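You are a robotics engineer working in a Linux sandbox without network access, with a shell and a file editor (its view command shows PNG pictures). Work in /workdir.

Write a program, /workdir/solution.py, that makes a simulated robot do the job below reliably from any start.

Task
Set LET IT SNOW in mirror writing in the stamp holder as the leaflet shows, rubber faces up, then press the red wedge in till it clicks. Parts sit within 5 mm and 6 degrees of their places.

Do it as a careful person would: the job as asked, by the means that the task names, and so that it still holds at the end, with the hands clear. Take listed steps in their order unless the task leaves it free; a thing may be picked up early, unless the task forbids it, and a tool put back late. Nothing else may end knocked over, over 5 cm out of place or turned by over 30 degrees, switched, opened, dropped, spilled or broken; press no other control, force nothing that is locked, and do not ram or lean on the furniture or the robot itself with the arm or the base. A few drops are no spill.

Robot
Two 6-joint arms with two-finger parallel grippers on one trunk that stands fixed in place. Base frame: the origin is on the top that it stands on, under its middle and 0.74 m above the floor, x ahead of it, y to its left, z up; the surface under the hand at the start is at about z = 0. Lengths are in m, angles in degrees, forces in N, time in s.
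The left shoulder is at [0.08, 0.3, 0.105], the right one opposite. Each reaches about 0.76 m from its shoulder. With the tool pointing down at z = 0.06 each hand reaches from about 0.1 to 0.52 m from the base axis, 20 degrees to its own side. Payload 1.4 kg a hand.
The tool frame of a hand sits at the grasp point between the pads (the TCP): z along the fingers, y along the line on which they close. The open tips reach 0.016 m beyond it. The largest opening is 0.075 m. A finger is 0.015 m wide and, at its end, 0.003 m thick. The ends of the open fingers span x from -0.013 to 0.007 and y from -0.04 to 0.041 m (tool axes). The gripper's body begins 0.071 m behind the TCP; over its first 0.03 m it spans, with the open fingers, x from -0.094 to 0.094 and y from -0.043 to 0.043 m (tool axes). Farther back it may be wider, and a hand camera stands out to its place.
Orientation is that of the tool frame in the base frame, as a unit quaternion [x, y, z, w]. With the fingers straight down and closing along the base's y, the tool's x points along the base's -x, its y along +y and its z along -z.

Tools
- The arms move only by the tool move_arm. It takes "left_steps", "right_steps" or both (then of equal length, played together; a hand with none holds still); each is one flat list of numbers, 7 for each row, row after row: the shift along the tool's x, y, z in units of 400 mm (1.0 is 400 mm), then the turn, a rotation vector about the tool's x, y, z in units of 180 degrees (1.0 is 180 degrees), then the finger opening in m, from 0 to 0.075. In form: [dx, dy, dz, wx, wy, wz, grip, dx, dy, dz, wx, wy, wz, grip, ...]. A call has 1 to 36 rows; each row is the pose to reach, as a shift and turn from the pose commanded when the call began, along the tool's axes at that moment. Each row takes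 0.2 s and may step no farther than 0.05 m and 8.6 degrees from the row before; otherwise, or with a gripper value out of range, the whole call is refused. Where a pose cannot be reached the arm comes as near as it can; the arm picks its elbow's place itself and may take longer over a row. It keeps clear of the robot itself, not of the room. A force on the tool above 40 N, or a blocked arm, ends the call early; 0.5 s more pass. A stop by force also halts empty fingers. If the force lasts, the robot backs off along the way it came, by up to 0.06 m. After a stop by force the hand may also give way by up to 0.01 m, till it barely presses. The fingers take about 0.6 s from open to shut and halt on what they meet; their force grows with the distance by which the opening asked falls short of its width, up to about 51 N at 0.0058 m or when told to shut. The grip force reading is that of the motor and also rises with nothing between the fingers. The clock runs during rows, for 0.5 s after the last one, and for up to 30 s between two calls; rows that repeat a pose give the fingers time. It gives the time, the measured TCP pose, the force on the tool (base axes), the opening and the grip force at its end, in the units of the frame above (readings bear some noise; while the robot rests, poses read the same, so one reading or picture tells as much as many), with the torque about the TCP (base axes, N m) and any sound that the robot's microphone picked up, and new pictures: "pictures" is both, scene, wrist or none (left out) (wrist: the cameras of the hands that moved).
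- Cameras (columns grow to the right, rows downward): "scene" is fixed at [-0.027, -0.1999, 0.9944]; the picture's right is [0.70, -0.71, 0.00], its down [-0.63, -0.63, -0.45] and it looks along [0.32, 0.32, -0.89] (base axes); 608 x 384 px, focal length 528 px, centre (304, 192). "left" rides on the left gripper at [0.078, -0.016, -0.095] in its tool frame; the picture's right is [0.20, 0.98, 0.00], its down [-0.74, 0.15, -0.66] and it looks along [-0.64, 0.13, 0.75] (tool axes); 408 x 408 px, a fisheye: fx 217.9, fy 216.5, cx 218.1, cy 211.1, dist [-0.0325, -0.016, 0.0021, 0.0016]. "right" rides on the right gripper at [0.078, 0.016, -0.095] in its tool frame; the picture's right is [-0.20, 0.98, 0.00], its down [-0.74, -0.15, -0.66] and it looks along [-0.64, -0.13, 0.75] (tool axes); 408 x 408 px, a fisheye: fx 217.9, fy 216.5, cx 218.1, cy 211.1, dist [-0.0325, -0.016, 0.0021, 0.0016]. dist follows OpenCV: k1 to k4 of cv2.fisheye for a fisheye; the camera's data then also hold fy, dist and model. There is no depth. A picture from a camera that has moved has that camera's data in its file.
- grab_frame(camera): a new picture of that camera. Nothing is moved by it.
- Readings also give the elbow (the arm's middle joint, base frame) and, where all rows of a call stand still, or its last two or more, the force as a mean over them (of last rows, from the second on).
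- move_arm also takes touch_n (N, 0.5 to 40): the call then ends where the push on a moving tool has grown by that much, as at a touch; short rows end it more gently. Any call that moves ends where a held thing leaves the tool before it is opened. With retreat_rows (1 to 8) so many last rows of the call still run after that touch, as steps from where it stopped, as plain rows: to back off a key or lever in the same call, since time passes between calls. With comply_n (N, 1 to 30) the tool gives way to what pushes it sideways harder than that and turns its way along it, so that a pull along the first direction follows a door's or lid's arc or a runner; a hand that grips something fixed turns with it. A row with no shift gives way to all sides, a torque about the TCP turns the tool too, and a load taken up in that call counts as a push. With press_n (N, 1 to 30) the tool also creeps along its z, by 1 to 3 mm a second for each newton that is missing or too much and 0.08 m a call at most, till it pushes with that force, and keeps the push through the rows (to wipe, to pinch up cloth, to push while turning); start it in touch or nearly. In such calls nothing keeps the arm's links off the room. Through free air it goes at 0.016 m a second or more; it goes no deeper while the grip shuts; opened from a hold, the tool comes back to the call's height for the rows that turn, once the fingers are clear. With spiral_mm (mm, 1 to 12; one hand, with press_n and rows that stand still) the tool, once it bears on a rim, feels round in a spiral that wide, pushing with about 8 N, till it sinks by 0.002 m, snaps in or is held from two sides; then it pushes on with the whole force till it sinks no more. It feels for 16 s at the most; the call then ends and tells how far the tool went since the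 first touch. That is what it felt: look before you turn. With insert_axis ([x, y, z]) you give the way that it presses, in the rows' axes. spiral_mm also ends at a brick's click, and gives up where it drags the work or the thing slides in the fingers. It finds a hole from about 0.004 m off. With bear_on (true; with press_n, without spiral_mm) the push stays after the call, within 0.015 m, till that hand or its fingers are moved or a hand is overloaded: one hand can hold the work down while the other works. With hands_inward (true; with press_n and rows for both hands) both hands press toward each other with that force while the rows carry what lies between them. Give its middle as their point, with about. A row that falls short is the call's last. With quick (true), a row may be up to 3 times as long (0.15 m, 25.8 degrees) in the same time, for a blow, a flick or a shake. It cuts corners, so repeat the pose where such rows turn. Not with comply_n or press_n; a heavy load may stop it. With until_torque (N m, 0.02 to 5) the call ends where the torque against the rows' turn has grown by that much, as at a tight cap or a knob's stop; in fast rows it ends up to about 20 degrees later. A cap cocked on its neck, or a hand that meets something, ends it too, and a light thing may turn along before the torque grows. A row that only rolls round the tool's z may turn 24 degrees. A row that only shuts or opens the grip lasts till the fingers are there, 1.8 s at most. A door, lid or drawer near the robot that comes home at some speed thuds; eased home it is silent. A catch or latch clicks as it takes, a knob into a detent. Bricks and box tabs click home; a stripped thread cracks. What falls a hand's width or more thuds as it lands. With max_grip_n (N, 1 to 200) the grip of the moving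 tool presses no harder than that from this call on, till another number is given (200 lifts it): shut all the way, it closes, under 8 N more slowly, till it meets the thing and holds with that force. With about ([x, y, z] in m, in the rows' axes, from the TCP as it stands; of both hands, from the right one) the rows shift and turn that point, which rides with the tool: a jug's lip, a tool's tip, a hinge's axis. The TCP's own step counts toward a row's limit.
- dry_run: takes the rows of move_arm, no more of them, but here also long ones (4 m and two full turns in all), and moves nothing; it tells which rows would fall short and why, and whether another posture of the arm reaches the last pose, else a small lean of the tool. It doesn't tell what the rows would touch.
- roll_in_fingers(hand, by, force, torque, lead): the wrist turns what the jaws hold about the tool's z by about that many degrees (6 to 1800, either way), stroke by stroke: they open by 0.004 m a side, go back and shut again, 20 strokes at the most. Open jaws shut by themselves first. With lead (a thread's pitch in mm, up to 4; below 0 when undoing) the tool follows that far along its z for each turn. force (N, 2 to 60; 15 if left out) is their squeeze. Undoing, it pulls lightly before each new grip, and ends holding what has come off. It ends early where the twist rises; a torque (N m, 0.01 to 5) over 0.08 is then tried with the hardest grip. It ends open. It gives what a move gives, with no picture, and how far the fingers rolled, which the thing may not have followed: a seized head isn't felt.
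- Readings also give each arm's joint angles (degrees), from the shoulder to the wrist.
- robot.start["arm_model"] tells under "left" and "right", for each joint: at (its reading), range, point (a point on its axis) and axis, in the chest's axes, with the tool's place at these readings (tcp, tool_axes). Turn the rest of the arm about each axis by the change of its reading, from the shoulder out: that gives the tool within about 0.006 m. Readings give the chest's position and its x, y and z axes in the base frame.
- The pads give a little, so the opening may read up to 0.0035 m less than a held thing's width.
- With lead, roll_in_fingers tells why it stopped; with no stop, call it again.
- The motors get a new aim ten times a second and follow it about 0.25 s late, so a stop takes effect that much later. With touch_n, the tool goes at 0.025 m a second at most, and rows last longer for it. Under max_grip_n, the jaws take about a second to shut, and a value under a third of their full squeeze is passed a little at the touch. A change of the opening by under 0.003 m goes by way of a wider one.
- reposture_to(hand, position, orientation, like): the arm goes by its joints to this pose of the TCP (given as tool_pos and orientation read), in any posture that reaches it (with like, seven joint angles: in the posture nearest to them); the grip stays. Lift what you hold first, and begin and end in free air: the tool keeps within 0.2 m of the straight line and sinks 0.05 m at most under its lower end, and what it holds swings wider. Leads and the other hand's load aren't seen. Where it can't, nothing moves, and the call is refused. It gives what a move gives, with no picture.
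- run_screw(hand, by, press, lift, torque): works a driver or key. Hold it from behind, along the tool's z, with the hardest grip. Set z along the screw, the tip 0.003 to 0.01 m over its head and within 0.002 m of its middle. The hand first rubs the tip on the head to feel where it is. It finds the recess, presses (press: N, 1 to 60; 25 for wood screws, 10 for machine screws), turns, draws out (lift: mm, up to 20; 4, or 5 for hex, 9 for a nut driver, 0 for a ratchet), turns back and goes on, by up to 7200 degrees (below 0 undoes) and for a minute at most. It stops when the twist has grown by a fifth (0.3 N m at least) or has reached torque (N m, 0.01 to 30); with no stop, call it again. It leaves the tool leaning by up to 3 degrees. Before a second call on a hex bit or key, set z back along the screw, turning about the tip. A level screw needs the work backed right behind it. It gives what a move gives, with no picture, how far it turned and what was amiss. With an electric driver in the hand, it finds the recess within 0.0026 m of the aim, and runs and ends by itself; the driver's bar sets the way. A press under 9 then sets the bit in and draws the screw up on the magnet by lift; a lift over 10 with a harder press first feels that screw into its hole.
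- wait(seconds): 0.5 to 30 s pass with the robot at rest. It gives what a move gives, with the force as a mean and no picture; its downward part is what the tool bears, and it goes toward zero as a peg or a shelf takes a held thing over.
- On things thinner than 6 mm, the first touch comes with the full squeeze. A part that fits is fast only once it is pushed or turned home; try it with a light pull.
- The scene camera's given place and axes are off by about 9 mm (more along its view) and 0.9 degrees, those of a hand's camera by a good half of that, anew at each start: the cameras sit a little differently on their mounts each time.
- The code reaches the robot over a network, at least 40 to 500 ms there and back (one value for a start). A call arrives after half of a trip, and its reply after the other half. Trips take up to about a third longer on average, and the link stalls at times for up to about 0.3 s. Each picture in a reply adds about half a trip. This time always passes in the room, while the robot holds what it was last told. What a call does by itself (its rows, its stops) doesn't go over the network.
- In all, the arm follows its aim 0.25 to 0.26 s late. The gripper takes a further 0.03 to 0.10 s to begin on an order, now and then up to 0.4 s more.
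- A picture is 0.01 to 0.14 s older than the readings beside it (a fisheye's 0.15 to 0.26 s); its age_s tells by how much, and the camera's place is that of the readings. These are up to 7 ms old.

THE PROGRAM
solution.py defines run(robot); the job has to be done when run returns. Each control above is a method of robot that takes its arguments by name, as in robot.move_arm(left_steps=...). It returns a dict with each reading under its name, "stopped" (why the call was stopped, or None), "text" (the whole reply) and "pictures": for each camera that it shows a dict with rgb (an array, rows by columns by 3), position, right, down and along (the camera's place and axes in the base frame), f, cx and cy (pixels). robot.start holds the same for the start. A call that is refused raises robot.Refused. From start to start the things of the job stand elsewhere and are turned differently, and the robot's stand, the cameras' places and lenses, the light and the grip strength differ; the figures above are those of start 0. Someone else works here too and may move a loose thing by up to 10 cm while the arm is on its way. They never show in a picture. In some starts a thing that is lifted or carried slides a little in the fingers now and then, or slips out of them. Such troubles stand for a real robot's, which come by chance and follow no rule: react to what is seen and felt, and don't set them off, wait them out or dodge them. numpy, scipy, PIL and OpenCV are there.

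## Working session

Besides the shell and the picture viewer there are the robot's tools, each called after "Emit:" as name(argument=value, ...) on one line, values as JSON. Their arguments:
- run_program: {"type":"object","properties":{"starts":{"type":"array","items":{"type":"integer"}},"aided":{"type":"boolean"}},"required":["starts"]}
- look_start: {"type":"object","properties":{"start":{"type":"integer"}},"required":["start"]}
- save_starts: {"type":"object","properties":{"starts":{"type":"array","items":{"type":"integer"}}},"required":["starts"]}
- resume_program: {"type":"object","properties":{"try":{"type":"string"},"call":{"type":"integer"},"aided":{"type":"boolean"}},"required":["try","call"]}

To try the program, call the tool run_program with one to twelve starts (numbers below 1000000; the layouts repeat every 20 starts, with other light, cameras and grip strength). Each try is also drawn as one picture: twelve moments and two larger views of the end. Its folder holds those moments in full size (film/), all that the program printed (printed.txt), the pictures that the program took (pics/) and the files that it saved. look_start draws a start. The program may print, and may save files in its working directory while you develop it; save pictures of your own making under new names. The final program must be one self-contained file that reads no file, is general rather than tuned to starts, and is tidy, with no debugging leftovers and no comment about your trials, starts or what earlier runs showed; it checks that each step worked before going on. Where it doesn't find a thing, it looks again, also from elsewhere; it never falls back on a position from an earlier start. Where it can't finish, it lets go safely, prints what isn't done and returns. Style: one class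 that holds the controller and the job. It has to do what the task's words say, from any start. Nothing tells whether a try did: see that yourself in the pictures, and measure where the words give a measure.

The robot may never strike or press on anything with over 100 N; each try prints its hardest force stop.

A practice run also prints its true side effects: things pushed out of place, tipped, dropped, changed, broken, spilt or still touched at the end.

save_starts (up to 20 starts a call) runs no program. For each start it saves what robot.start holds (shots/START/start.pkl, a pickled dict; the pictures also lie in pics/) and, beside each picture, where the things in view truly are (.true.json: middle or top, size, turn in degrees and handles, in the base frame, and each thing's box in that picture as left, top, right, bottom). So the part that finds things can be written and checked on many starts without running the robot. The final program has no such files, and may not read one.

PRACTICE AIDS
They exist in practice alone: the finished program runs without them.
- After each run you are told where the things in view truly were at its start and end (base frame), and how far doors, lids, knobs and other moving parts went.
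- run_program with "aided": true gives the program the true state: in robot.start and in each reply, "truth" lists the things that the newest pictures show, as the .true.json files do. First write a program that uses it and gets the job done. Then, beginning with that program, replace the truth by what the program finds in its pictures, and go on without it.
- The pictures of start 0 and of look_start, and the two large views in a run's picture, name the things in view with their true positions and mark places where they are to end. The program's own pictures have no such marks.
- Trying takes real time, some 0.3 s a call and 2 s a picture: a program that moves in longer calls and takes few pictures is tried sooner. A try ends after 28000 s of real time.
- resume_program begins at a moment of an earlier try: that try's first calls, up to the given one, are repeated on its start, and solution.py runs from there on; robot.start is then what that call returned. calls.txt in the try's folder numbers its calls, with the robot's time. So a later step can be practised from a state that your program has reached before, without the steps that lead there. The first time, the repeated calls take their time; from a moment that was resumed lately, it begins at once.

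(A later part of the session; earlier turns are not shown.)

```bash
cd /workdir/dev; cat p8_job.py | head -420
```

```text
# ---------------------------------------------------------------- the job

SURVEY = [(0.27, -0.11), (0.27, 0.07), (0.09, 0.07), (0.09, -0.11)]
SEARCH = [(x, y) for x in (-0.33, -0.2, -0.07, 0.07, 0.2, 0.33) for y in (-0.19, -0.04, 0.11)]
SIGHTS = turn("XY", [(0, -19), (25, -12), (-25, -12)]) @ UP
TRAVEL_HEIGHT = 0.066
PATIENCE = 160
GROUND = [(box(*extent), pose()) for extent in (
    [(-900, 900), (-900, 900), (-50, 0)], [(-310, 310), (-150, 150), (0, 9)], [(-900, 900), (380, 900), (0, 900)],
    [(-900, -680), (-900, 900), (0, 900)], [(680, 900), (-900, 900), (0, 900)])]


class StampSetter:
    def __init__(self, robot):
        self.robot = robot
        self.arms, self.fixtures, self.parts = [], [], []
        self.holder = self.active = None
        self.reply = robot.start
        self.pictures, self.last_seen = 0, np.zeros(3)
        self.failed, self.dismissed = [], []
        self.count = self.expected = self.attempts = 0
        self.checked = self.locked = False

    # -------- moving

    def command(self, arm, steps, **options):
        """Sends steps of the tool with the arm's opening. Tells whether they ran to their end."""
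        rows = np.c_[steps[:, :3] / 0.4, steps[:, 3:] / np.pi, np.full(len(steps), arm.opening)]
        try:
            self.reply = self.robot.move_arm(**{arm.side + "_steps": rows.ravel().tolist()}, **options)
        except self.robot.Refused:
            return False
        for each in self.arms:
            take_reading(each, tool_reading(self.reply, each.side))
        if any(sound in str(self.reply.get("heard")) for sound in ("snap", "click")) and self.expected >= len(LINE):
            self.locked = True
        return not self.reply["stopped"]

    def width(self, arm):
        return self.reply[arm.side + "_gripper_width"]

    def drive(self, arm, joints, stride=0.04, fine=False):
        """Takes the arm through rows of joint angles. Tells whether it went unstopped."""
        path = [arm.aim]
        for tool in chain(arm, joints)[0]:
            path += between(path[-1], tool, stride)
        path = path[1:] + (tremor(arm, path[-1]) if fine else [])
        while path:
            steps = np.array([offset(inverse(arm.aim) @ T, pose()) for T in path[:36]])
            jumps = np.linalg.norm(np.diff(steps[:, 3:], axis=0), axis=1) > np.radians(8.5)
            n = np.append(jumps, True).argmax() + 1
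            if not self.command(arm, steps[:n]):
                arm.aim = tool_pose(arm)
                return False
            arm.aim, path = path[n - 1], path[n:]
        arm.play = arm.play * (not fine)
        return True

    def hold(self, arm, opening, rows=2, **options):
        arm.opening = opening
        self.command(arm, np.zeros((rows, 6)), **options)

    def glide(self, arm, goal, stride=0.004, fine=False):
        """Moves the hand in a straight line; tells by how much the fingertips miss the goal."""
        self.drive(arm, joints_for(arm, shifted(goal, arm.trim)[None]), stride, fine)
        return apply(goal, TIP) - apply(hand_pose(arm), TIP)

    def settle(self, arm, goal, tolerance):
        """Comes down on a goal in free air until the lag of the joints on that way is made up.
        The tolerance is in mm, along and across the fingers' blades and in height."""
        axes = turn("z", heading(goal[:, 1]) - 90)
        for gain in (0.9, 0.6, 0.5, 0.5, 0.5, 0.5):
            self.glide(arm, shifted(goal, 0.012 * UP), 0.015, fine=True)
            miss = self.glide(arm, goal)
            size = np.abs(miss @ axes / tolerance).max() / MM
            if size < 1 or self.reply["stopped"] or np.linalg.norm(arm.trim + miss) > 0.015:
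                break
            arm.trim = arm.trim + gain * miss * (1, 1, 0.5)
        return size < 1.8

    def bodies(self, without=None):
        """Everything known in the room but one part."""
        return self.fixtures + bodies_of(p for p in [*self.parts, self.holder] if p is not without)

    def room(self, hand, opening, without=None, held=None):
        """How near the hand, and the part that it holds, come to anything at this pose."""
        bodies = self.bodies(without) + GROUND
        fingers, body = [clearance(apply(hand, points), bodies).min() for points in hand_outline(opening)]
        load = clearance(apply(hand @ held.grasp, MODELS[held.kind].points), bodies).min() if held else np.inf
        return min(fingers, body - 1 * MM, load)

    def above(self, arm, hand):
        """The hand pose straight above, at which the fingers and their load pass over everything."""
        points = hand_outline(arm.opening)[0]
        if arm.held:
            points = np.vstack([points, apply(arm.held.grasp, MODELS[arm.held.kind].points * 1.1)])
        return within_reach(arm, shifted(hand, max(TRAVEL_HEIGHT - apply(hand, points)[:, 2].min(), 0) * UP))

    def rise(self, arm):
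        start = hand_pose(arm)
        top = self.above(arm, start)
        if top is None or gap(top, start)[0] < 5 * MM:
            return True
        path = [within_reach(arm, shifted(start, step[:3, 3] - start[:3, 3])) for step in between(start, top, 0.015)]
        return self.drive(arm, joints_for(arm, pose(None, arm.trim) @ [T for T in path if T is not None]))

    def route(self, arm, goal):
        """Hand poses that lead to the goal with room to spare, or None."""
        start = hand_pose(arm)
        q = joints_for(arm, np.array([start, goal]))
        share = np.linspace(0, 1, int(max(gap(start, goal)[0] / 0.03, np.abs(q[1] - q[0]).max() / 6)) + 2)[1:]
        turns = (camera_poses(arm, q[0] + np.outer(share, q[1] - q[0]), 0.0, arm.errors) @ arm.hand)[:, :3, :3]
        needed = min(8 * MM, *[self.room(T, arm.opening, held=arm.held) - 1 * MM for T in (start, goal)])
        a, b = [(T - arm.stand)[:2, 3] @ (1, 1j) for T in (start, goal)]
        for pull, lift in ((0, 0), (0, 0.025), (0.05, 0.025), (0.1, 0.05), (-0.05, 0.03)):
            bump = np.sin(np.pi * share)
            spot = (abs(a) + share * (abs(b) - abs(a)) - pull * bump) * np.exp(1j * (np.angle(a) + share * np.angle(b / a)))
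            places = np.c_[spot.real, spot.imag, start[2, 3] + share * (goal - start)[2, 3] + lift * bump]
            path = [within_reach(arm, pose(R, p + arm.stand[:3, 3])) for R, p in zip(turns[:-1], places)]
            if all(T is not None and self.room(T, arm.opening, held=arm.held) > needed for T in path):
                return path + [goal]
        return None

    def travel(self, arm, goal):
        """Takes the hand over the parts to the goal, with the other hand out of the way."""
        if self.active and self.active is not arm:
            self.park(self.active)
        self.active = arm
        if goal is None or not self.rise(arm):
            return False
        arm.trim = 2 * MM * unit((goal - arm.stand)[:3, 3] * (1, 1, 0)) - 1 * MM * UP
        if gap(tool_pose(arm), arm.aim)[0] > 9 * MM:
            self.hold(arm, arm.opening, rows=5)
            arm.aim = tool_pose(arm)
        path = self.route(arm, goal)
        if path is None and self.park(arm):
            self.active, path = arm, self.route(arm, goal)
        return path is not None and self.drive(arm, joints_for(arm, np.array(path)))

    def park(self, arm):
        """Draws the hand back, to its own side as far as the table's end allows."""
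        aside = np.sign(arm.foot[1]) * np.clip(0.48 - abs(arm.stand[0, 3]), 0, 0.15)
        self.rise(arm)
        path = self.route(arm, arm.stand @ pose(turn("z", heading((0.17, aside))) @ DOWN, (0.17, aside, 0.15)))
        self.active = None
        return path is not None and self.drive(arm, joints_for(arm, np.array(path)))

    # -------- looking

    def viewpoint(self, arm, target, distance, direction):
        """A pose from which the camera looks at the target about along the direction, and how far off it is."""
        angles = lattice(np.arange(-45, 31, 7.5), np.arange(-40, 41, 20), np.arange(-105, 106, 15), range(3)).reshape(-1, 4)
        hands = np.tile(np.eye(4), (len(angles), 1, 1))
        hands[:, :3, :3] = turn("z", heading(target - arm.stand[:3, 3])) @ turn("YXZ", angles[:, :3]) @ DOWN
        sights = np.einsum("nij,nj->ni", hands[:, :3, :3], SIGHTS[angles[:, 3].astype(int)])
        hands[:, :3, 3] = target - distance * sights - hands[:, :3, :3] @ inverse(arm.hand)[:3, 3]
        cost = np.degrees(np.arccos((sights @ direction).clip(-1, 1))) + 12 * (angles[:, 3] > 0)
        cost += 0.1 * np.abs(joints_for(arm, hands) - arm.q).max(1) + 0.1 * np.abs(angles[:, 1])
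        usable = (leeway(arm, hands) > 5) & (hands[:, 2, 3] > TRAVEL_HEIGHT + (0.04 if arm.held else 0.016))
        for i in sorted(np.nonzero(usable)[0], key=cost.item)[:80]:
            if self.room(hands[i], arm.opening) > 15 * MM:
                return cost[i], hands[i]
        return np.inf, None

    def picture(self, arm):
        self.hold(arm, arm.opening, rows=3, pictures="wrist")
        view = make_view(self.reply["pictures"][arm.side])
        calibrate(arm, view)
        self.pictures += 1
        view.number, view.width = self.pictures, self.width(arm)
        view.fingers = [(s, view.T @ arm.hand) for s in hand_model(view.width).solids]
        return view

    def look_at(self, target, distance=0.19, direction=-UP):
        """A picture of the target by the hand that is best placed for it, or None."""
        options = [(*self.viewpoint(arm, target, distance, direction), arm) for arm in self.arms]
        _, goal, arm = min(options, key=lambda option: option[0] + 8 * (option[2] is not self.active))
        arm.opening = arm.opening if arm.held else 0.075
        return self.observe(arm) if self.travel(arm, goal) else None

    def observe(self, arm):
        """Takes a picture and brings all that it shows up to date."""
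        view = self.picture(arm)
        if arm.held:
            self.follow_load(arm, view)
        if self.holder:
            self.follow_holder(view)
        for part in list(self.parts):
            self.follow(part, view)
        if self.holder:
            self.extend_line(view)
        if len(self.parts) + bool(arm.held) <= len(STOCK) or any(part.kind is None for part in self.parts):
            self.add_letters(view)
        return view

    def follow_load(self, arm, view):
        """Checks how the part sits in the fingers, and notes it where it has slid or turned."""
        part, hand = arm.held, view.T @ arm.hand
        found = find_load(view, part.kind, hand @ part.grasp, hand)
        part.sure = found is not None
        if part.sure:
            part.grasp = inverse(hand) @ found
        view.fingers += [(box((-12, 12), (-13, 13), (-16, 16)), hand @ part.grasp)]

    def follow_holder(self, view):
        """Keeps track of the holder and what is in it; it counts as lost where it is not seen in its place."""
        old, sights, others = self.holder.T, [(view, MODELS["holder"])], self.bodies(self.holder)
        local = apply(inverse(old), view.T[:3, 3])
        if np.hypot(max(abs(local[0]) - 0.1, 0), local[1]) > 0.14:
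            return
        found = fit(sights, old, freedom((2, 3, 0.02), (0.02, 0.01, 1), old[:3, :3]), others)
        if found.count < 90:
            return
        if found.edges < 0.45 or old[2, 2] < 1:
            free = fit(sights, old, freedom((2, 3, 0.5), (0.7, 0.2, 1), old[:3, :3]), others)
            found = free if free.edges > found.edges + 0.04 else found
        found.T = levelled(found.T)
        if found.edges < 0.3 or end_in_place([view], found.T, others) is False:
            self.parts = [part for part in self.parts if not in_channel(part.T, self.holder)]
            self.holder = None
            return
        for part in self.parts:
            if in_channel(part.T, self.holder):
                part.T = found.T @ inverse(old) @ part.T
        self.holder.T, self.holder.seen = found.T, view.number

    def confirms(self, part, found, view, others):
        if found.match:
            return found.match > 0.72 and (part.seated or merit(found) > 1.1)
        least = 0.15 if in_channel(found.T, self.holder) and part.kind == WEDGE else 0.3
        return found.edges > least and (colour_share([view], part.kind, found.T, others) or 0) > 0.75

    def follow(self, part, view):
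        """Updates a part that the picture shows well, and forgets it if it has gone."""
        if np.linalg.norm(view.T[:3, 3] - part.T[:3, 3]) > 0.22:
            return
        others = in_the_way(self.bodies(part), [view], part.T[:3, 3], 0.03)
        shown = seen(view, apply(part.T, MODELS[part.kind].points), []).mean()
        face = part.kind in STROKES and face_in_sight(view, part.T, others).mean() > 0.8
        if not face and (shown < 0.9 or part.kind in STROKES and part.T[2, 2] > 0.9):
            return
        if part.examined and leans(part, self.holder):
            found = fit_free([view], part.kind, part.T, others, 0.7, 1.5)
        else:
            found = fit_flat([view], part.kind, part.T, others, self.holder)
            if not (part.seated and self.confirms(part, found, view, others)):
                found = allow_lean([view], found, part.T, others, self.holder)
        if self.confirms(part, found, view, others):
            if face and not part.proofread and np.linalg.norm(view.T[:3, 3] - part.T[:3, 3]) < 0.18:
                part.proofread, found = True, proofread(view, found, others)
            part.T, part.seen = found.T, view.number
            if found.kind != part.kind:
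                self.add(found)
        elif found.match < 0.55 and (face or found.count > 25):
            self.last_seen = part.T[:3, 3]
            self.forget(part)

    def extend_line(self, view):
        """Notes parts that the picture shows in the next places of the line."""
        while (slot := len(self.line())) < len(ORDER):
            T = self.holder.T @ slot_pose(slot)
            others = self.fixtures + bodies_of(p for p in self.parts if gap(p.T, T)[0] > 0.014)
            found = fit_flat([view], ORDER[slot], T, others, self.holder)
            top = apply(found.T, lattice((-5, 0, 5), (-8, 0, 8), [16]).reshape(-1, 3) * MM)
            in_sight = seen(view, top, others).all() and gap(view.T, T)[0] < 0.22
            red = self.expected > slot and is_red(sample(view.image, project(view, top))).all()
            if not (in_sight and self.in_slot(found, slot) and (red if found.kind == WEDGE else found.match > 0.8)):
                return
            self.add(found).seated = True

    def forget(self, part):
        self.parts = [other for other in self.parts if other is not part]

    def add(self, found):
        """Notes a part. A loose one that was known in its place, or is now one too many, has moved."""
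        self.parts = [part for part in self.parts if gap(part.T, found.T)[0] > 0.014]
        kind, alike = found.kind, [part for part in self.parts if part.kind == found.kind]
        if kind and len(alike) >= [*STOCK, WEDGE].count(kind):
            oldest = min(alike, key=lambda part: (part.seated, part.seen))
            if oldest.seated and kind != WEDGE:
                kind = None
            else:
                self.forget(oldest)
        self.parts.append(Record(kind=kind, T=found.T, seen=self.pictures, examined=False, proofread=False, seated=False))
        return self.parts[-1]

    def add_letters(self, view):
        known = bodies_of([self.holder, *(part for part in self.parts if part.kind)])
        for found in find_letters(view, self.fixtures + known, self.holder):
            self.add(found)

    def add_holder(self, views):
        for spot in odd_spots(views, self.bodies(), red=True):
            T = find_holder(views, spot, self.bodies())
            if T is not None:
                self.holder = Record(kind="holder", T=T, seen=0)
                return

    def add_blocks(self, views, kind, count):
        """Notes the likeliest few of the wedge, or of stamps whose letters do not show."""
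        if count <= 0:
            return
        others = self.bodies()
        blocks = [find_block(views, kind, spot, others, self.holder) for spot in odd_spots(views, others, kind == WEDGE)[:25]]
        if self.holder:
            blocks.append(find_stray(views, kind, others, self.holder))
        for found in sorted(filter(None, blocks), key=merit, reverse=True):
            if count > 0 and all(gap(part.T, found.T)[0] > 0.018 for part in self.parts + self.dismissed):
                self.add(found)
                count -= 1

    def take_stock(self, views):
        """Finds in the pictures whatever is missing."""
        if self.holder is None:
            self.add_holder(views)
        for view in views:
            if sum(part.kind in STROKES for part in self.parts) < len(STOCK):
                self.add_letters(view)
        self.add_blocks(views, WEDGE, 1 - sum(part.kind == WEDGE for part in self.parts))
        self.add_blocks(views, None, len(STOCK) - sum(part.kind != WEDGE for part in self.parts))

    def survey(self):
        """Photographs the whole board with both hands, which also calibrates them."""
        views = []
        self.park(self.arms[1])
        for arm in self.arms:
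            own = []
            for n, (x, y) in enumerate(SURVEY):
                arm.opening = 0.036 if n == 1 else 0.075
                self.travel(arm, self.viewpoint(arm, np.array([-np.sign(arm.foot[1]) * x, y, 0.02]), 0.2, -UP)[1])
                own.append(self.picture(arm))
            find_fingers(arm, own)
            for view in own:
                view.fingers = [(s, view.T @ arm.hand) for s in hand_model(view.width).solids]
            views += [view for view in own if view.located]
        self.fixtures[0] = (MODELS["leaflet"].solids[0], find_leaflet(views).T)
        self.take_stock(views)

    def search(self, near, found):
        """Looks from place to place, beginning near the given one, until found() holds."""
        views = []
        for spot in [near[:2], *sorted(SEARCH, key=lambda spot: np.linalg.norm(spot - near[:2]))]:
            view = self.look_at(np.r_[spot, 0.02], 0.2)
            if view:
                views = views[-2:] + [view]
                self.take_stock(views)
            if found():
                return
        self.dismissed = []

    def examine(self, part):
        """Looks at a block from its sides until it is clear which way it lies."""
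        views, block, spot = [], None, part.T[:3, 3]
        self.forget(part)
        self.last_seen = spot
        awkward = part.kind == WEDGE or beside_holder(spot, self.holder) < 0.015 or leans(part, self.holder)
        sides = [s * part.T[:3, k] for k in (2, 1, 0) for s in (1, -1) if abs(part.T[2, k]) < 0.7]
        for n, side in enumerate(sides):
            self.fixtures.append((MODELS[part.kind].solids[0], part.T))
            views += filter(None, [self.look_at(spot, 0.17, unit(-side * (1, 1, 0) - 1.15 * UP))])
            self.fixtures.pop()
            self.parts = [other for other in self.parts if gap(other.T, part.T)[0] > 0.012]
            if self.holder is None:
                break
            if not views or awkward and n < min(2, len(sides) - 1):
                continue
            arguments = views, WEDGE if part.kind == WEDGE else None, spot, self.bodies(), self.holder
            block = awkward and find_leaning(*arguments) or find_block(*arguments)
            block = block and orient(views, block, self.bodies(), self.holder)
            if block and block.kind in STROKES:
                break
        if not block and part.kind not in STROKES:
            return self.dismissed.append(part)
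        found = block or part
        self.add(found).examined = True
        if self.parts[-1].kind != found.kind:
            self.inspect_line()

    # -------- planning

    def stops(self, part, ways):
        """Poses in which the part can be set down with nothing near it: upright, and then lying in so many ways."""
        points = lattice(np.arange(-0.26, 0.27, 0.02), np.arange(-0.12, 0.11, 0.02), [0.018]).reshape(-1, 3)
        room = clearance(points, self.bodies(part))
        spots = []
        for i in np.argsort(-room + 1e-3 * np.linalg.norm(points - part.T[:3, 3], axis=1)):
            if room[i] > 0.022 and all(np.linalg.norm(points[i] - spot) > 0.055 for spot in spots):
                spots.append(points[i])
        return [resting(part.kind, pose(turn("z", yaw) @ R, spot), None)
                for spot in spots[:20] for R in [np.eye(3), *LYING][:ways] for yaw in range(0, 360, 30)]

    def plan(self, part, slot):
        """The first move of the cheapest way to bring the part to a slot, or just upright onto the board."""
        for ways, slack, retreat in ((0, 6, 0), (1, 6, 0), (6, 6, 0), (6, 3.5, 0), (6, 3.5, 5)):
            stops, grasps = self.stops(part, ways), grasps_for(part.kind, retreat * MM)
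            plans = [self.plan_over(part, T, slot, stops, grasps, slack * MM) for T in twins(part)]
            if any(plans):
                return min(filter(None, plans), key=lambda move: move.cost)
        return None

    def plan_over(self, part, start, slot, stops, grasps, slack):
        places = np.array([start, start if slot is None else self.holder.T @ slot_pose(slot), *stops])
        detour = np.linalg.norm(places[:, None, :3, 3] - places[:2, :3, 3], axis=2).sum(1)
        take = handling_costs(self.arms, grasps, places)
        give = take + detour
        give[:, 0] = np.inf
        give[[slot is None or not g.for_holder for g in grasps] * len(self.arms), 1] = np.inf
        upright = (places[:, 2, 2] > 0.9) & (np.arange(len(places)) > 1)
        final = np.where(upright if slot is None else np.arange(len(places)) == 1, 0, np.inf)
        checked = set()
        for _ in range(400):
            cost, moves = cheapest_moves(take, give, final, upright | (np.arange(len(places)) > 1))
            if not np.isfinite(cost):
                return None
            fresh = {(row, place) for move in moves for place, row in (move[:2], move[2:])} - checked
            if not fresh:
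                _, row, place, other = moves[0]
                grasp = grasps[row % len(grasps)]
                goal = places[place] @ grasps[other % len(grasps)].T @ inverse(grasp.T)
```

```bash
cd /workdir/dev; sed -n 420,723p p8_job.py; cat z_run.py
```

```text
                goal = places[place] @ grasps[other % len(grasps)].T @ inverse(grasp.T)
                return Record(cost=cost, arm=self.arms[row // len(grasps)], start=start, grasp=grasp, slack=slack,
                              goal=goal, slot=slot if place == 1 else None)
            for row, place in fresh:
                grasp = grasps[row % len(grasps)]
                hand, opening = places[place] @ grasp.T, grasp.width + 2 * slack
                room = min(self.room(shifted(hand, z * UP), opening, part) for z in (0, 0.015))
                penalty = np.inf if room < 1.8 * MM else 0.2 * (room < 4 * MM) * (place != 1)
                penalty += 0.6 * sum(np.dot(gap(hand, T), (1 / MM, 1)) < 20 for T in self.failed)
                for same in range(row % len(grasps), len(take), len(grasps)):
                    take[same, place] += penalty
                    give[same, place] += penalty
                    checked.add((same, place))
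        return None

    # -------- handling

    def holding(self, arm):
        """Whether the part is still between the fingers; if not, it is given up as dropped."""
        if arm.held and self.width(arm) < arm.held.width - 5.5 * MM:
            self.last_seen, arm.held = hand_pose(arm)[:3, 3], None
        return arm.held is not None

    def pick(self, part, move):
        """Looks at the part from just above, grips it and lifts it."""
        arm, grasp = move.arm, move.grasp
        self.last_seen = part.T[:3, 3]
        arm.opening = grasp.width + 2 * move.slack
        if not self.travel(arm, self.above(arm, move.start @ grasp.T)):
            return False
        self.observe(arm)
        if not any(p is part for p in self.parts) or self.holder is None:
            return False
        part.T = min(twins(part), key=lambda T: gap(T, move.start)[1])
        distance, angle = gap(part.T, move.start)
        goal = part.T @ grasp.T
        if distance > 6 * MM or angle > 12 or self.room(goal, arm.opening, part) < 0.5 * MM:
            return False
        if not self.settle(arm, shifted(goal, 0.016 * UP), (1.5, 1.5, 2.0)) or np.linalg.norm(self.glide(arm, goal)) > 4.5 * MM:
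            self.rise(arm)
            return False
        part.grasp = inverse(hand_pose(arm)) @ part.T
        part.grasp = pose(grasp.T[:3, :3].T, part.grasp[:3, 3] * (1, 0, 1))
        self.hold(arm, grasp.width - 0.01)
        if not grasp.width - 5 * MM < self.width(arm) < grasp.width + 2 * MM:
            if self.width(arm) < grasp.width - 8 * MM and part.kind is None:
                self.forget(part)
                self.dismissed.append(part)
            part.examined = False
            self.hold(arm, grasp.width + 2 * move.slack)
            self.rise(arm)
            return False
        self.forget(part)
        arm.held, part.width, part.sure = part, grasp.width, False
        self.rise(arm)
        return self.holding(arm)

    def let_go(self, arm, slack):
        """Opens the fingers, draws back and looks at what was left."""
        part, arm.held = arm.held, None
        part.T = resting(part.kind, hand_pose(arm) @ part.grasp, self.holder)
        self.last_seen, part.examined = part.T[:3, 3], False
        self.hold(arm, part.width + 2 * slack)
        self.parts.append(part)
        self.rise(arm)
        self.observe(arm)

    def put_down(self, arm, goal, slack):
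        """Sets the held part down on the board."""
        part = arm.held
        if not self.travel(arm, self.above(arm, goal @ inverse(part.grasp))) or not self.holding(arm):
            return False
        planned = goal @ inverse(part.grasp)
        self.observe(arm)
        for hand in (goal @ inverse(part.grasp), planned):
            T = hand @ part.grasp
            hand = shifted(hand, (ground(T[:3, 3]) + np.abs(T[2, :3]) @ half_size(part.kind) - T[2, 3] + 0.5 * MM) * UP)
            spot_free = clearance(apply(T, MODELS[part.kind].points), self.bodies()).min() > 3 * MM
            if spot_free and leeway(arm, hand[None])[0] > 0 and self.room(hand, part.width + 2 * slack) > 0.5 * MM:
                self.settle(arm, shifted(hand, 0.008 * UP), (3, 3, 2))
                if self.glide(arm, hand)[2] < -6 * MM and self.reply[arm.side + "_contact_force"][2] < 8:
                    return False
                if self.holding(arm):
                    self.let_go(arm, slack)
                return True
        return False

    def set_aside(self, arm):
        """Puts the held part down wherever there is room; as a last resort, lets go just above the board."""
        part = arm.held
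        self.rise(arm)
        self.observe(arm)
        stops = np.array(self.stops(part, 6))
        costs = handling_costs([arm], [Record(T=inverse(part.grasp), cost=0)], stops)[0]
        costs += np.linalg.norm(stops[:, :3, 3] - hand_pose(arm)[:3, 3], axis=1) + (stops[:, 2, 2] < 0.9)
        goals = (stops[i] for i in np.argsort(costs) if costs[i] < np.inf
                 and self.room(stops[i] @ inverse(part.grasp), part.width + 0.012) > 1 * MM)
        for goal in itertools.islice(goals, 3):
            if not self.holding(arm) or self.put_down(arm, goal, 6 * MM):
                return
        for T in sorted(stops[::72], key=lambda T: gap(T, hand_pose(arm))[0]):
            hand = pose(turn("z", heading((T - arm.stand)[:3, 3])) @ DOWN)
            hand = within_reach(arm, shifted(hand, T[:3, 3] - (hand @ part.grasp)[:3, 3]))
            if not self.holding(arm) or hand is not None and self.put_down(arm, hand @ part.grasp, 6 * MM):
                return

    def press(self, wedge):
        """Presses the wedge down with the closed fingertips until it clicks."""
        tilts = lattice(*[range(-30, 31, 10)] * 2).reshape(-1, 2)
        ways = [Record(T=pose(R, half_size(WEDGE)[2] * UP - R @ TIP), cost=0.1 * (yaw % 180 == 0))
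                for yaw in (0, 90, 180, 270) for R in turn("z", yaw) @ DOWN @ turn("XY", tilts)]
        best = handling_costs(self.arms, ways, wedge.T[None]).argmin()
        arm, way = self.arms[best // len(ways)], ways[best % len(ways)]
        if not self.travel(arm, self.above(arm, wedge.T @ way.T)):
            return
        self.observe(arm)
        if len(self.line()) < len(ORDER):
            return
        goal, up = self.line()[-1].T @ way.T, self.holder.T[:3, 2]
        self.hold(arm, 0.0)
        self.settle(arm, shifted(goal, 0.006 * up), (1.5, 1.5, 3))
        for depth in np.arange(0, 0.02, 0.003):
            self.glide(arm, shifted(goal, -depth * up))
            if self.locked and depth > 0 or self.reply["stopped"] or self.reply[arm.side + "_contact_force"][2] > 22:
                break
        self.glide(arm, shifted(goal, 0.012 * up), 0.008)
        self.rise(arm)

    def seat_of(self, arm, slot):
        """Where the hand lowers the held part into the channel, and where it then slides it to."""
        home = slot_pose(slot)
        before = self.occupant(slot - 1) if slot else None
        behind = (inverse(self.holder.T) @ before.T)[0, 3] - slot_pose(slot - 1)[0, 3] if before else 0.0
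        if ORDER[slot] == WEDGE:
            entry, end = (behind - 2 * MM) / 2, 2.5 * MM
        else:
            entry, end = behind + 4 * MM, np.clip(0, behind - 9 * MM, behind) - 2 * MM
        return [self.holder.T @ shifted(home, (x, 0, 0.5 * MM)) @ inverse(arm.held.grasp) for x in (entry, end)]

    def insert(self, arm, slot):
        """Lowers the held part into the channel and slides it up to the stamp before it, or the wedge up to the red stop."""
        if not self.travel(arm, self.above(arm, self.seat_of(arm, slot)[0])) or not self.holding(arm):
            return False
        for n in range(7):
            self.observe(arm)
            if self.holder is None or not arm.held.sure:
                return False
            up, (entry, end) = self.holder.T[:3, 2], self.seat_of(arm, slot)
            if leeway(arm, np.array([entry, end])).min() < 0 or self.room(entry, arm.held.width + 0.01, held=arm.held) < -1 * MM:
                return False
            hover = shifted(entry, 0.019 * up)
            miss = (apply(hover, TIP) - apply(hand_pose(arm), TIP)) @ self.holder.T[:3, :3]
            if n and (np.abs(miss) < np.array([2.0, 1.1, 5]) * MM).all():
                arm.trim = arm.trim + self.holder.T[:3, :2] @ miss[:2] / 2
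                if self.glide(arm, shifted(entry, 0.003 * up), 0.003) @ up > -5.5 * MM:
                    break
            self.settle(arm, hover, (1.5, 0.8, 3))
            if not self.holding(arm):
                return False
        else:
            return False
        way = self.holder.T[:3, 0] * (1 if ORDER[slot] == WEDGE else -1)
        for _ in range(4):
            short = self.glide(arm, shifted(end, 0.003 * up), 0.002) @ way
            if short < 2 * MM:
                break
            arm.trim = arm.trim + min(short - 1 * MM, 3 * MM) * way
        self.glide(arm, shifted(end, -1 * MM * way), 0.002)
        if self.holding(arm):
            self.expected = slot + 1
            self.let_go(arm, 5 * MM)
        return True

    # -------- the steps of the job

    def in_slot(self, part, slot):
        """Whether the part sits well enough in the slot; the stamps after it push it the rest of the way."""
        *shift, angle = (5, 3, 4.5, 10) if part.kind == WEDGE else (3.5 if slot == len(LINE) - 1 else 7, 2.5, 2.5, 6)
        place = self.holder.T @ slot_pose(slot)
        near = (np.abs(apply(inverse(place), part.T[:3, 3])) < np.array(shift) * MM).all()
        return near and any(gap(T, place)[1] < angle for T in twins(part))

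    def occupant(self, slot):
        return next((part for part in self.parts if part.kind == ORDER[slot] and self.in_slot(part, slot)), None)

    def line(self):
        """The parts that are in their places, from the grey end on."""
        return list(itertools.takewhile(bool, map(self.occupant, range(len(ORDER))))) if self.holder else []

    def inspect_line(self):
        """Looks along the whole channel."""
        for x in (-0.085, 0.0, 0.085):
            if self.holder:
                self.look_at(apply(self.holder.T, np.array([x, 0, 0.02])), 0.15)

    def carry(self, part, slot):
        """Brings a part one move nearer to its slot, or with no slot, upright onto the board."""
        move = self.plan(part, slot)
        if move is None:
            return self.make_room(part)
        if not self.pick(part, move):
            self.failed.append(move.start @ move.grasp.T)
        elif not (self.put_down(move.arm, move.goal, move.slack) if move.slot is None else self.insert(move.arm, slot)):
            self.failed.append(move.goal @ move.grasp.T)

    def lock(self, wedge):
        """Presses the wedge in. If it will not click it is set anew, and after that taken to be upside down."""
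        self.attempts += 1
        if self.attempts % 3:
            return self.press(wedge)
        wedge.examined, self.expected = True, len(LINE)
        if self.attempts % 2:
            return self.carry(wedge, len(LINE))
        wedge.T = wedge.T @ pose(turn("y", 180))

    def make_room(self, part):
        """Takes a closer look at a part that cannot be gripped, and then moves its neighbour away."""
        if not part.examined:
            return self.examine(part)
        near = [p for p in self.parts if p is not part and not p.seated and p.kind not in SPARES and gap(p.T, part.T)[0] < 0.07]
        last = [p for p in self.line()[-1:] if gap(p.T, part.T)[0] < 0.045]
        for other in sorted(near, key=lambda p: gap(p.T, part.T)[0]) + last:
            move = self.plan(other, None)
            if move and self.pick(other, move):
                return self.put_down(move.arm, move.goal, move.slack)
        part.examined = False

    def step(self):
        """Does the next thing that the job needs."""
        if self.holder is None:
            self.search(self.last_seen, lambda: self.holder is not None)
            return self.inspect_line()
        for arm in self.arms:
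            if arm.held:
                return self.set_aside(arm)
        line = self.line()
        slot = len(line)
        for part in self.parts:
            part.seated = any(part is p for p in line)
        doubtful, self.expected = slot < self.expected, slot
        if doubtful or slot >= len(LINE) and not self.checked:
            self.checked = slot >= len(LINE)
            return self.inspect_line()
        if slot == len(ORDER):
            return self.lock(line[-1])
        known, self.count = self.count, len(self.parts)
        if self.count < known:
            self.search(self.last_seen, lambda: len(self.parts) >= known)
            self.count = len(self.parts)
            return
        place = self.holder.T @ slot_pose(slot)
        loose = sorted((p for p in self.parts if not p.seated), key=lambda p: gap(p.T, place)[0] + (p.T[2, 2] < 0.9))
        blocking = [p for p in loose if gap(p.T, place)[0] < 0.029
                    or beside_holder(p.T[:3, 3], self.holder) < 0 and (p.T[2, 2] < 0.9 or leans(p, self.holder))]
        wanted = [p for p in loose if p.kind == ORDER[slot]] + [p for p in loose if p.kind is None]
        if not wanted:
            return self.search(self.last_seen, lambda: any(p.kind in (None, ORDER[slot]) and not p.seated for p in self.parts))
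        part = next((p for p in blocking if p is not wanted[0]), wanted[0])
        if not part.examined and part.kind in (None, WEDGE):
            return self.examine(part)
        if not part.examined and blocking:
            part.examined = True
            return self.look_at(part.T[:3, 3], 0.14)
        return self.carry(part, slot if part is wanted[0] and part.kind else None)

    def prepare(self, board):
        """Sets up the arms and what stands fixed round the board."""
        start, base = self.robot.start, inverse(board)
        self.arms = [make_arm(side, start, base) for side in ("left", "right")]
        self.fixtures = [(MODELS["leaflet"].solids[0], pose(None, (0, BOARD_HALF[1] + 0.01, 0))),
                         (box((206, 234), (-73, -47), (9, 19)), pose()),
                         (box((-55, 55), (-55, 55), (0, 45)), base), (box((-35, 35), (-35, 35), (0, 500)), base)]
        for arm in self.arms:
            self.fixtures += [(box((-45, 45), (-45, 45), (0, 130)), arm.stand), (box((-40, 40), (-104, 104), (0, 8)), arm.stand)]

    def work(self):
        """Goes step by step until the wedge has clicked, or until many steps have brought no progress."""
        scenes = itertools.chain([self.reply], (self.robot.grab_frame(camera="scene") for _ in range(5)))
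        boards = (find_board(make_view(scene["pictures"]["scene"])) for scene in scenes)
        board = next((board for board in boards if board is not None), None)
        if board is None:
            return
        self.prepare(board)
        self.survey()
        longest = effort = 0
        while not self.locked and effort < PATIENCE:
            before = self.pictures
            self.step()
            effort = 0 if len(self.line()) > longest else effort + 1 + self.pictures - before
            longest = max(longest, len(self.line()))

    def finish(self):
        """Empties the hands, checks the result, and draws both arms back."""
        for arm in self.arms:
            if arm.held:
                self.set_aside(arm)
        self.inspect_line()
        for arm in self.arms:
            self.park(arm)
        missing = [kind for slot, kind in enumerate(ORDER) if not (self.holder and self.occupant(slot))]
        if missing or not self.locked:
            print("Not done. Not seen in place:", ", ".join(missing) or "nothing", "- wedge locked:", self.locked)
        else:
            print("Done: the line is set and the wedge has clicked.")


def run(robot):
    job = StampSetter(robot)
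    try:
        job.work()
    finally:
        job.finish()
```

```bash
cd /workdir/dev; cat t2.py m1.py lg4.sh lg3.sh ed.py; cat p2_models.py
```

```text
import pickle,time,traceback
class Spy:
    def __init__(s,robot):
        s.r=robot; s.start=robot.start; s.f=open('log.txt','w'); s.truth={}; s.B=None; s.n=0; s.t=0; s.frames=[]; s.fresh={}
        s.note(robot.start)
    def log(s,*a): print(*a,file=s.f,flush=True)
    def note(s,r):
        tr=r.get('truth') or []
        for t in tr:
            if 'board' in t['name'] and s.B is None:
                s.B=pose(turn('z',t['yaw']),t['centre']); s.B[2,3]=0
        if tr: s.fresh=tr
    def true_parts(s):
        out=[]
        for t in s.fresh:
            n=t['name']; k={'stamp holder':'holder','locking wedge':WEDGE,'snowflake stamp':'*'}.get(n) or (n[7].upper() if n.startswith('letter') else None)
            if k and s.B is not None: out.append((k,inverse(s.B)@pose(turn('z',t['yaw']),t['centre']),t.get('tilt',0)))
        return out
    def move_arm(s,**k):
        r=s.r.move_arm(**k); s.n+=1; s.note(r) if r.get('pictures') else 0; s.t=r['t']; side=[x for x in k if x.endswith('_steps')][0][:-6]
        snd=['sound '+str(r['heard'])] if r.get('heard') else []
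        s.log(f"      #{s.n} t{r['t']:.1f} {side[0]} rows{len(k[side+'_steps'])//7} F{np.round(r[side+'_contact_force'],0)} w{r[side+'_gripper_width']*1e3:.1f} g{r[side+'_grip_force']:.0f}",r['stopped'] or '',*snd)
        return r
    def grab_frame(s,**k):
        r=s.r.grab_frame(**k); s.n+=1; s.note(r); return r
    def __getattr__(s,n): return getattr(s.r,n)
def f6(A,B): return ' '.join(f'{x:.1f}' for x in offset(A,B)*np.r_[[1e3]*3,[57.3]*3])
def short(x):
    if isinstance(x,Record):
        if hasattr(x,'side'): return x.side
        if hasattr(x,'slack'): return f'move({x.arm.side} c{x.cost:.2f} w{x.grasp.width*1e3:.0f} slot{x.slot} to{(x.goal[:2,3]*1e3).round()})'
        if hasattr(x,'kind'): return f'{x.kind}@{(x.T[:3,3]*1e3).round(1)}/{heading(x.T[:,0]):.0f}/up{x.T[2,2]:.2f}'
        if hasattr(x,'number'): return f'view{x.number}'
    if isinstance(x,np.ndarray): return str(((x[:3,3] if x.shape==(4,4) else x)*1e3).round(1)) if x.size<=16 else '..'
    if isinstance(x,float): return f'{x:.4g}'
    return str(x)[:30]
def traced(job,spy,names):
    depth=[0]
    def wrap(name):
        f=getattr(job,name)
        def g(*a,**k):
            spy.log(' '*depth[0]+name,*map(short,a)); depth[0]+=1; t0=time.process_time()
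            try: r=f(*a,**k)
            finally: depth[0]-=1
            extra=''
            if name=='glide': extra='miss '+f6(hand_pose(a[0]),a[1])
            spy.log(' '*depth[0]+'<'+name,short(r),f'{time.process_time()-t0:.1f}s',extra)
            if name in('observe','survey'): report(job,spy,r,a[0] if a else None)
            return r
        setattr(job,name,g)
    for n in names:
        if hasattr(job,n): wrap(n)
    st=job.step
    def step():
        dump(job,spy); return st()
    job.step=step
    pic=job.picture
    def picture(arm):
        spy.prior=arm.held.grasp.copy() if arm.held else None; before=hand_pose(arm); q0=arm.q.copy(); v=pic(arm)
        spy.log(f'      view{v.number} call#{spy.n} located{int(v.located)} surprise',f6(v.T@arm.hand,before),'after',f6(v.T@arm.hand,hand_pose(arm)))
        spy.frames.append(Record(**{k:x for k,x in vars(v).items() if k not in('image','tensor','pixels','usable')},truth=spy.true_parts(),prior=spy.prior,hand=arm.hand,side=arm.side))
        return v
    job.picture=picture
def report(job,spy,view,arm):
    tp=spy.true_parts(); out=[]
    things=[(p,p.T,'') for p in [*job.parts,job.holder] if p and view and p.seen==view.number]
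    if arm and arm.held: things.append((arm.held,view.T@arm.hand@arm.held.grasp,f'HELD sure{int(arm.held.sure)} moved[{f6(arm.held.grasp,spy.prior)}] '))
    for p,T,tag in things:
        c=[t for t in tp if gap(t[1],T)[0]<0.02]
        if c:
            k,U,tilt=min(c,key=lambda t:gap(t[1],T)[0]); d=(T[:3,3]-U[:3,3])*1e3; dy=(heading(T[:,0])-heading(U[:,0])+90)%180-90
            if tag or k!=p.kind or np.abs(d).max()>0.8 or abs(dy)>1.5 or k=='holder': out.append(f"{tag}{p.kind}{'' if k==p.kind else '!='+k} e{d.round(1)} {dy:.1f} tilt{tilt}")
        elif tp: out.append(f'{tag}{p.kind} notruth')
    spy.log('        known',''.join(str(p.kind or '?')[0] for p in job.parts),'|',' ; '.join(out))
    if spy.frames and view:
        spy.frames[-1].parts=[(p.kind,p.T) for p in [*job.parts,job.holder] if p]+([(arm.held.kind,view.T@arm.hand@arm.held.grasp)] if arm.held else [])
    H=[t[1] for t in tp if t[0]=='holder']
    if H:
        inside_=[(k,inverse(H[0])@U,tilt) for k,U,tilt in tp if k!='holder' and (np.abs((inverse(H[0])@U)[:3,3])<(.13,.02,.04)).all()]
        spy.log('        TRUE holder',short(H[0]),f'{heading(H[0][:,0]):.1f}',*[f'{k}{(U[:3,3]*1e3).round(1)}{heading(U[:,0]):.0f}/{t}' for k,U,t in sorted(inside_,key=lambda x:x[1][0,3])[-2:]])
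NAMES='finish set_aside make_room inspect_line survey step plan pick insert put_down let_go glide travel observe examine search look_at park recover lock press verify clear'.split()
def dump(job,spy):
    pickle.dump(({k:v for k,v in vars(job).items() if k not in('robot','reply') and not callable(v)},spy.B,spy.n),open(f'state{spy.n}.pkl','wb'))
def restore(job,spy,path):
    d,spy.B,spy.n=pickle.load(open(path,'rb')); vars(job).update(d); job.reply=spy.start
    for p in job.parts+[a.held for a in job.arms if a.held]: p.proofread=getattr(p,'proofread',False)
def run(robot):
    np.set_printoptions(precision=2,suppress=True,linewidth=200)
    spy=Spy(robot); job=StampSetter(spy); traced(job,spy,NAMES)
    try:
        dev_main(job,spy)
    except Exception:
        spy.log(traceback.format_exc()); print(traceback.format_exc()[-600:])
    pickle.dump(spy.frames,open('frames.pkl','wb'))
    print('t',spy.t,'calls',spy.n,'pics',job.pictures,'cpu',round(time.process_time()))
def dev_main(job,spy):
    job.work(); job.finish()
#!/bin/bash
# only what is out of the ordinary
/workdir/dev/lg2.sh "$1" "$2" | grep -v "^ {\|<step\|<plan move\|look_at\|<inspect\|<examine\|<search\|<finish\|<press\|<make_room\|<set_aside" | python3 -c "
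import sys,re
for l in sys.stdin:
    l=l.rstrip().replace('-0.0','0.0')
    if 'HELD' in l and 'sure1 moved[0.0 0.0 0.0' in l and '!=' not in l:
        m=re.search(r'HELD.*e\[(.*)\] (\S+)',l)
        if m and max(abs(float(v)) for v in m.group(1).split())<2.5 and abs(float(m.group(2)))<3: continue
    if l.startswith(' T ['):
        m=re.findall(r'\[(\S+) (\S+) (\S+)\]\S+/(\d+)',l.replace('[ ','['))
        if all(abs((float(x)+110+10)%20-10)<2.5 and abs(float(y))<1.5 and abs(float(z)-15)<1.5 and int(t)<3 for x,y,z,t in m): continue
    l=re.sub(r'move\((\w)\w+ c(\S+) w\d+ slot(\w+) to.*',r'\1 c\2 >\3',l)
    if l.startswith(' insert'): continue
    print(l[:130])
"
#!/bin/bash
# detailed log: lg3.sh RUN [from-regex]
sed -n "/${2:-.}/,\$p" /workdir/runs/$1*/log.txt | grep -v "observe\|travel\|^ *glide\|rows12\|<look_at\|plan\|^step\|<step\|let_go\|park" | sed 's/  */ /g; s/ after .*//' | awk '/^ #/{h=$4" "$5" "$6" "$7" "$8; if($0~/sound|stopp/)print; next} /<glide/{print "   g",$(NF-5),$(NF-4),$(NF-3),$(NF-1),h; next} /known/{sub(/\|.*HELD/,"| HELD")} {print}' | cut -c1-150
def sub(file,*pairs):
    s=open(file).read()
    for old,new in pairs:
        assert s.count(old)==1,(s.count(old),old)
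        s=s.replace(old,new)
    open(file,'w').write(s)

# ---------------------------------------------------------------- models, in mm about each part's middle

def arc(x, y, rx, ry, start, end):
    angles = np.radians(np.linspace(start, end, 25))
    return list(zip(x + rx * np.cos(angles), y + ry * np.sin(angles)))


def snowflake():
    arm = [[(0, 0), (0, 8.4)], [(-2, 7), (0, 4.9), (2, 7)]]
    return [np.array(line) @ turn("z", a)[:2, :2] for line in arm for a in range(0, 360, 60)]


STROKES = {
    "W": [[(-6.8, 8), (-3.5, -8), (0, 4), (3.5, -8), (6.8, 8)]],
    "O": [arc(0, 0, 6, 8, 0, 360)],
    "N": [[(-5.2, 8), (-5.2, -8), (5.2, 8), (5.2, -8)]],
    "S": [arc(0, 4, 5, 4, 160, -90) + arc(0, -4, 5, 4, 90, 340)],
    "*": snowflake(),
    "T": [[(-6, 8), (6, 8)], [(0, 8), (0, -8)]],
    "I": [[(-3.2, 8), (3.2, 8)], [(0, 8), (0, -8)], [(-3.2, -8), (3.2, -8)]],
    "E": [[(-4.8, 8), (4.8, 8), (4.8, -8), (-4.8, -8)], [(4.8, 0), (-2.6, 0)]],
    "L": [[(4.8, 8), (4.8, -8), (-4.8, -8)]],
    "A": [[(-6, -8), (0, 8), (6, -8)], [(-4, -3), (4, -3)]],
    "H": [[(-4.8, 8), (-4.8, -8)], [(4.8, 8), (4.8, -8)], [(-4.8, 0), (4.8, 0)]],
}
SAME_UPSIDE_DOWN = "ONS*IH"
LINE = "WONS*TI*TEL"
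WEDGE = "wedge"
GLYPH_HEIGHT = 13.8 * MM
FACE = lattice(np.arange(-8.0, 8.1), np.arange(-10.0, 10.1)).reshape(-1, 2)


def glyph_map(letter):
    """Distance in mm from the letter's outline, in tenths of a mm about the face's middle."""
    canvas = np.full((321, 321), 255, np.uint8)
    for line in STROKES[letter]:
        cv2.polylines(canvas, [np.round(np.array(line) * 10 + 160).astype(np.int32)], False, 0)
    return cv2.distanceTransform(canvas, cv2.DIST_L2, 5) / 10 - (0.85 if letter == "*" else 1.4)


def stamp_model(letter, x=9.9, y=11.9, foot=-13.4, top=12.2):
    lines = rim(x, y, top) + rim(x, y, foot) + [[(x, y, foot), (x, y, top)]]
    return model([box((-x, x), (-y, y), (foot, top))], mirrored(lines), 3, letter and glyph_map(letter))


def wedge_model(x=7.8, y=11.8, top=15.6, knee=-8.0, toe=5.0, foot=-15.6):
    side = [(x, y, top), (x, y, knee), (toe, y, foot)]
    lines = rim(x, y, top) + rim(toe, y, foot) + [side[:2], side[1:], rim(x, y, knee)[1]]
    return model([solid(mirrored(side))], mirrored(lines), 3)


def holder_model(x=134.9, y=28.8, foot=-9.8, deck=-0.4, rail=21.9, top=11.8, lip=13.7, stop=120.6):
    solids = [box((-x, x), (-y, y), (foot, deck))]
    for s in (1, -1):
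        solids += [box((-x, x), (s * lip, s * rail), (deck, top)), box((s * stop, s * x), (-rail, rail), (deck, top))]
    lines = rim(x, y, foot) + rim(x, y, deck) + rim(x, rail, top) + rim(stop, lip, top) + rim(stop, lip - 2, deck)[1:]
    return model(solids, mirrored(lines), 5)


def hand_model(opening, tip=(6.0, 2.6, 16.0), knee=(6.6, 7.4, -11.2), root=(7.0, 20.0, -42.0), heel=(-7.0, 16.0),
               back=(-34.4, -24.0)):
    """The fingers in the tool frame."""
    inner = opening / MM / 2
    front = np.array([tip, knee, root]) + (0, inner, 0)
    back = [(heel[0], inner, heel[1]), (back[0], inner, back[1])]
    face = front * (1, 0, 1) + (0, inner, 0)
    lower = [*front[:2], *face[:2], back[0], (-6, inner + 1.6, 16), (-29, inner, -11), (-29, inner + 5, -11)]
    upper = [*front[1:], face[1], (-29, inner, -11), (-29, inner + 5, -11),
             *lattice((-62, 8), (inner, inner + 23), (-56,)).reshape(-1, 3)]
    lines = [front[:2], front[1:], back, [front[0], face[0]]]
    sides = [(1, 1, 1), (1, -1, 1)]
    return model([solid(np.multiply(part, s)) for part in (lower, upper) for s in sides],
                 [np.multiply(lines, s) for s in sides], 2)


def leaflet_model():
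    """The folded leaflet, about the middle of its front foot."""
    lines = [[(-210, 3), (210, 3)], [(-201.5, 12), (201.5, 12)]]
    lines += [[(x, 12), (x, 130)] for x in (-210, -201.5, -67, 67, 201.5, 210)]
    slope = turn("x", 70)[:, :2].T
    return model([solid([(x, y, z) for x in (-211, 211) for y, z in ((0, 0), (96.5, 265), (193, 0))])], lines @ slope, 8)


MODELS = {letter: stamp_model(letter) for letter in STROKES}
MODELS.update({None: stamp_model(None), WEDGE: wedge_model(), "holder": holder_model(), "leaflet": leaflet_model()})


def bodies_of(things):
    return [(body, thing.T) for thing in things if thing for body in MODELS[thing.kind].solids]
```

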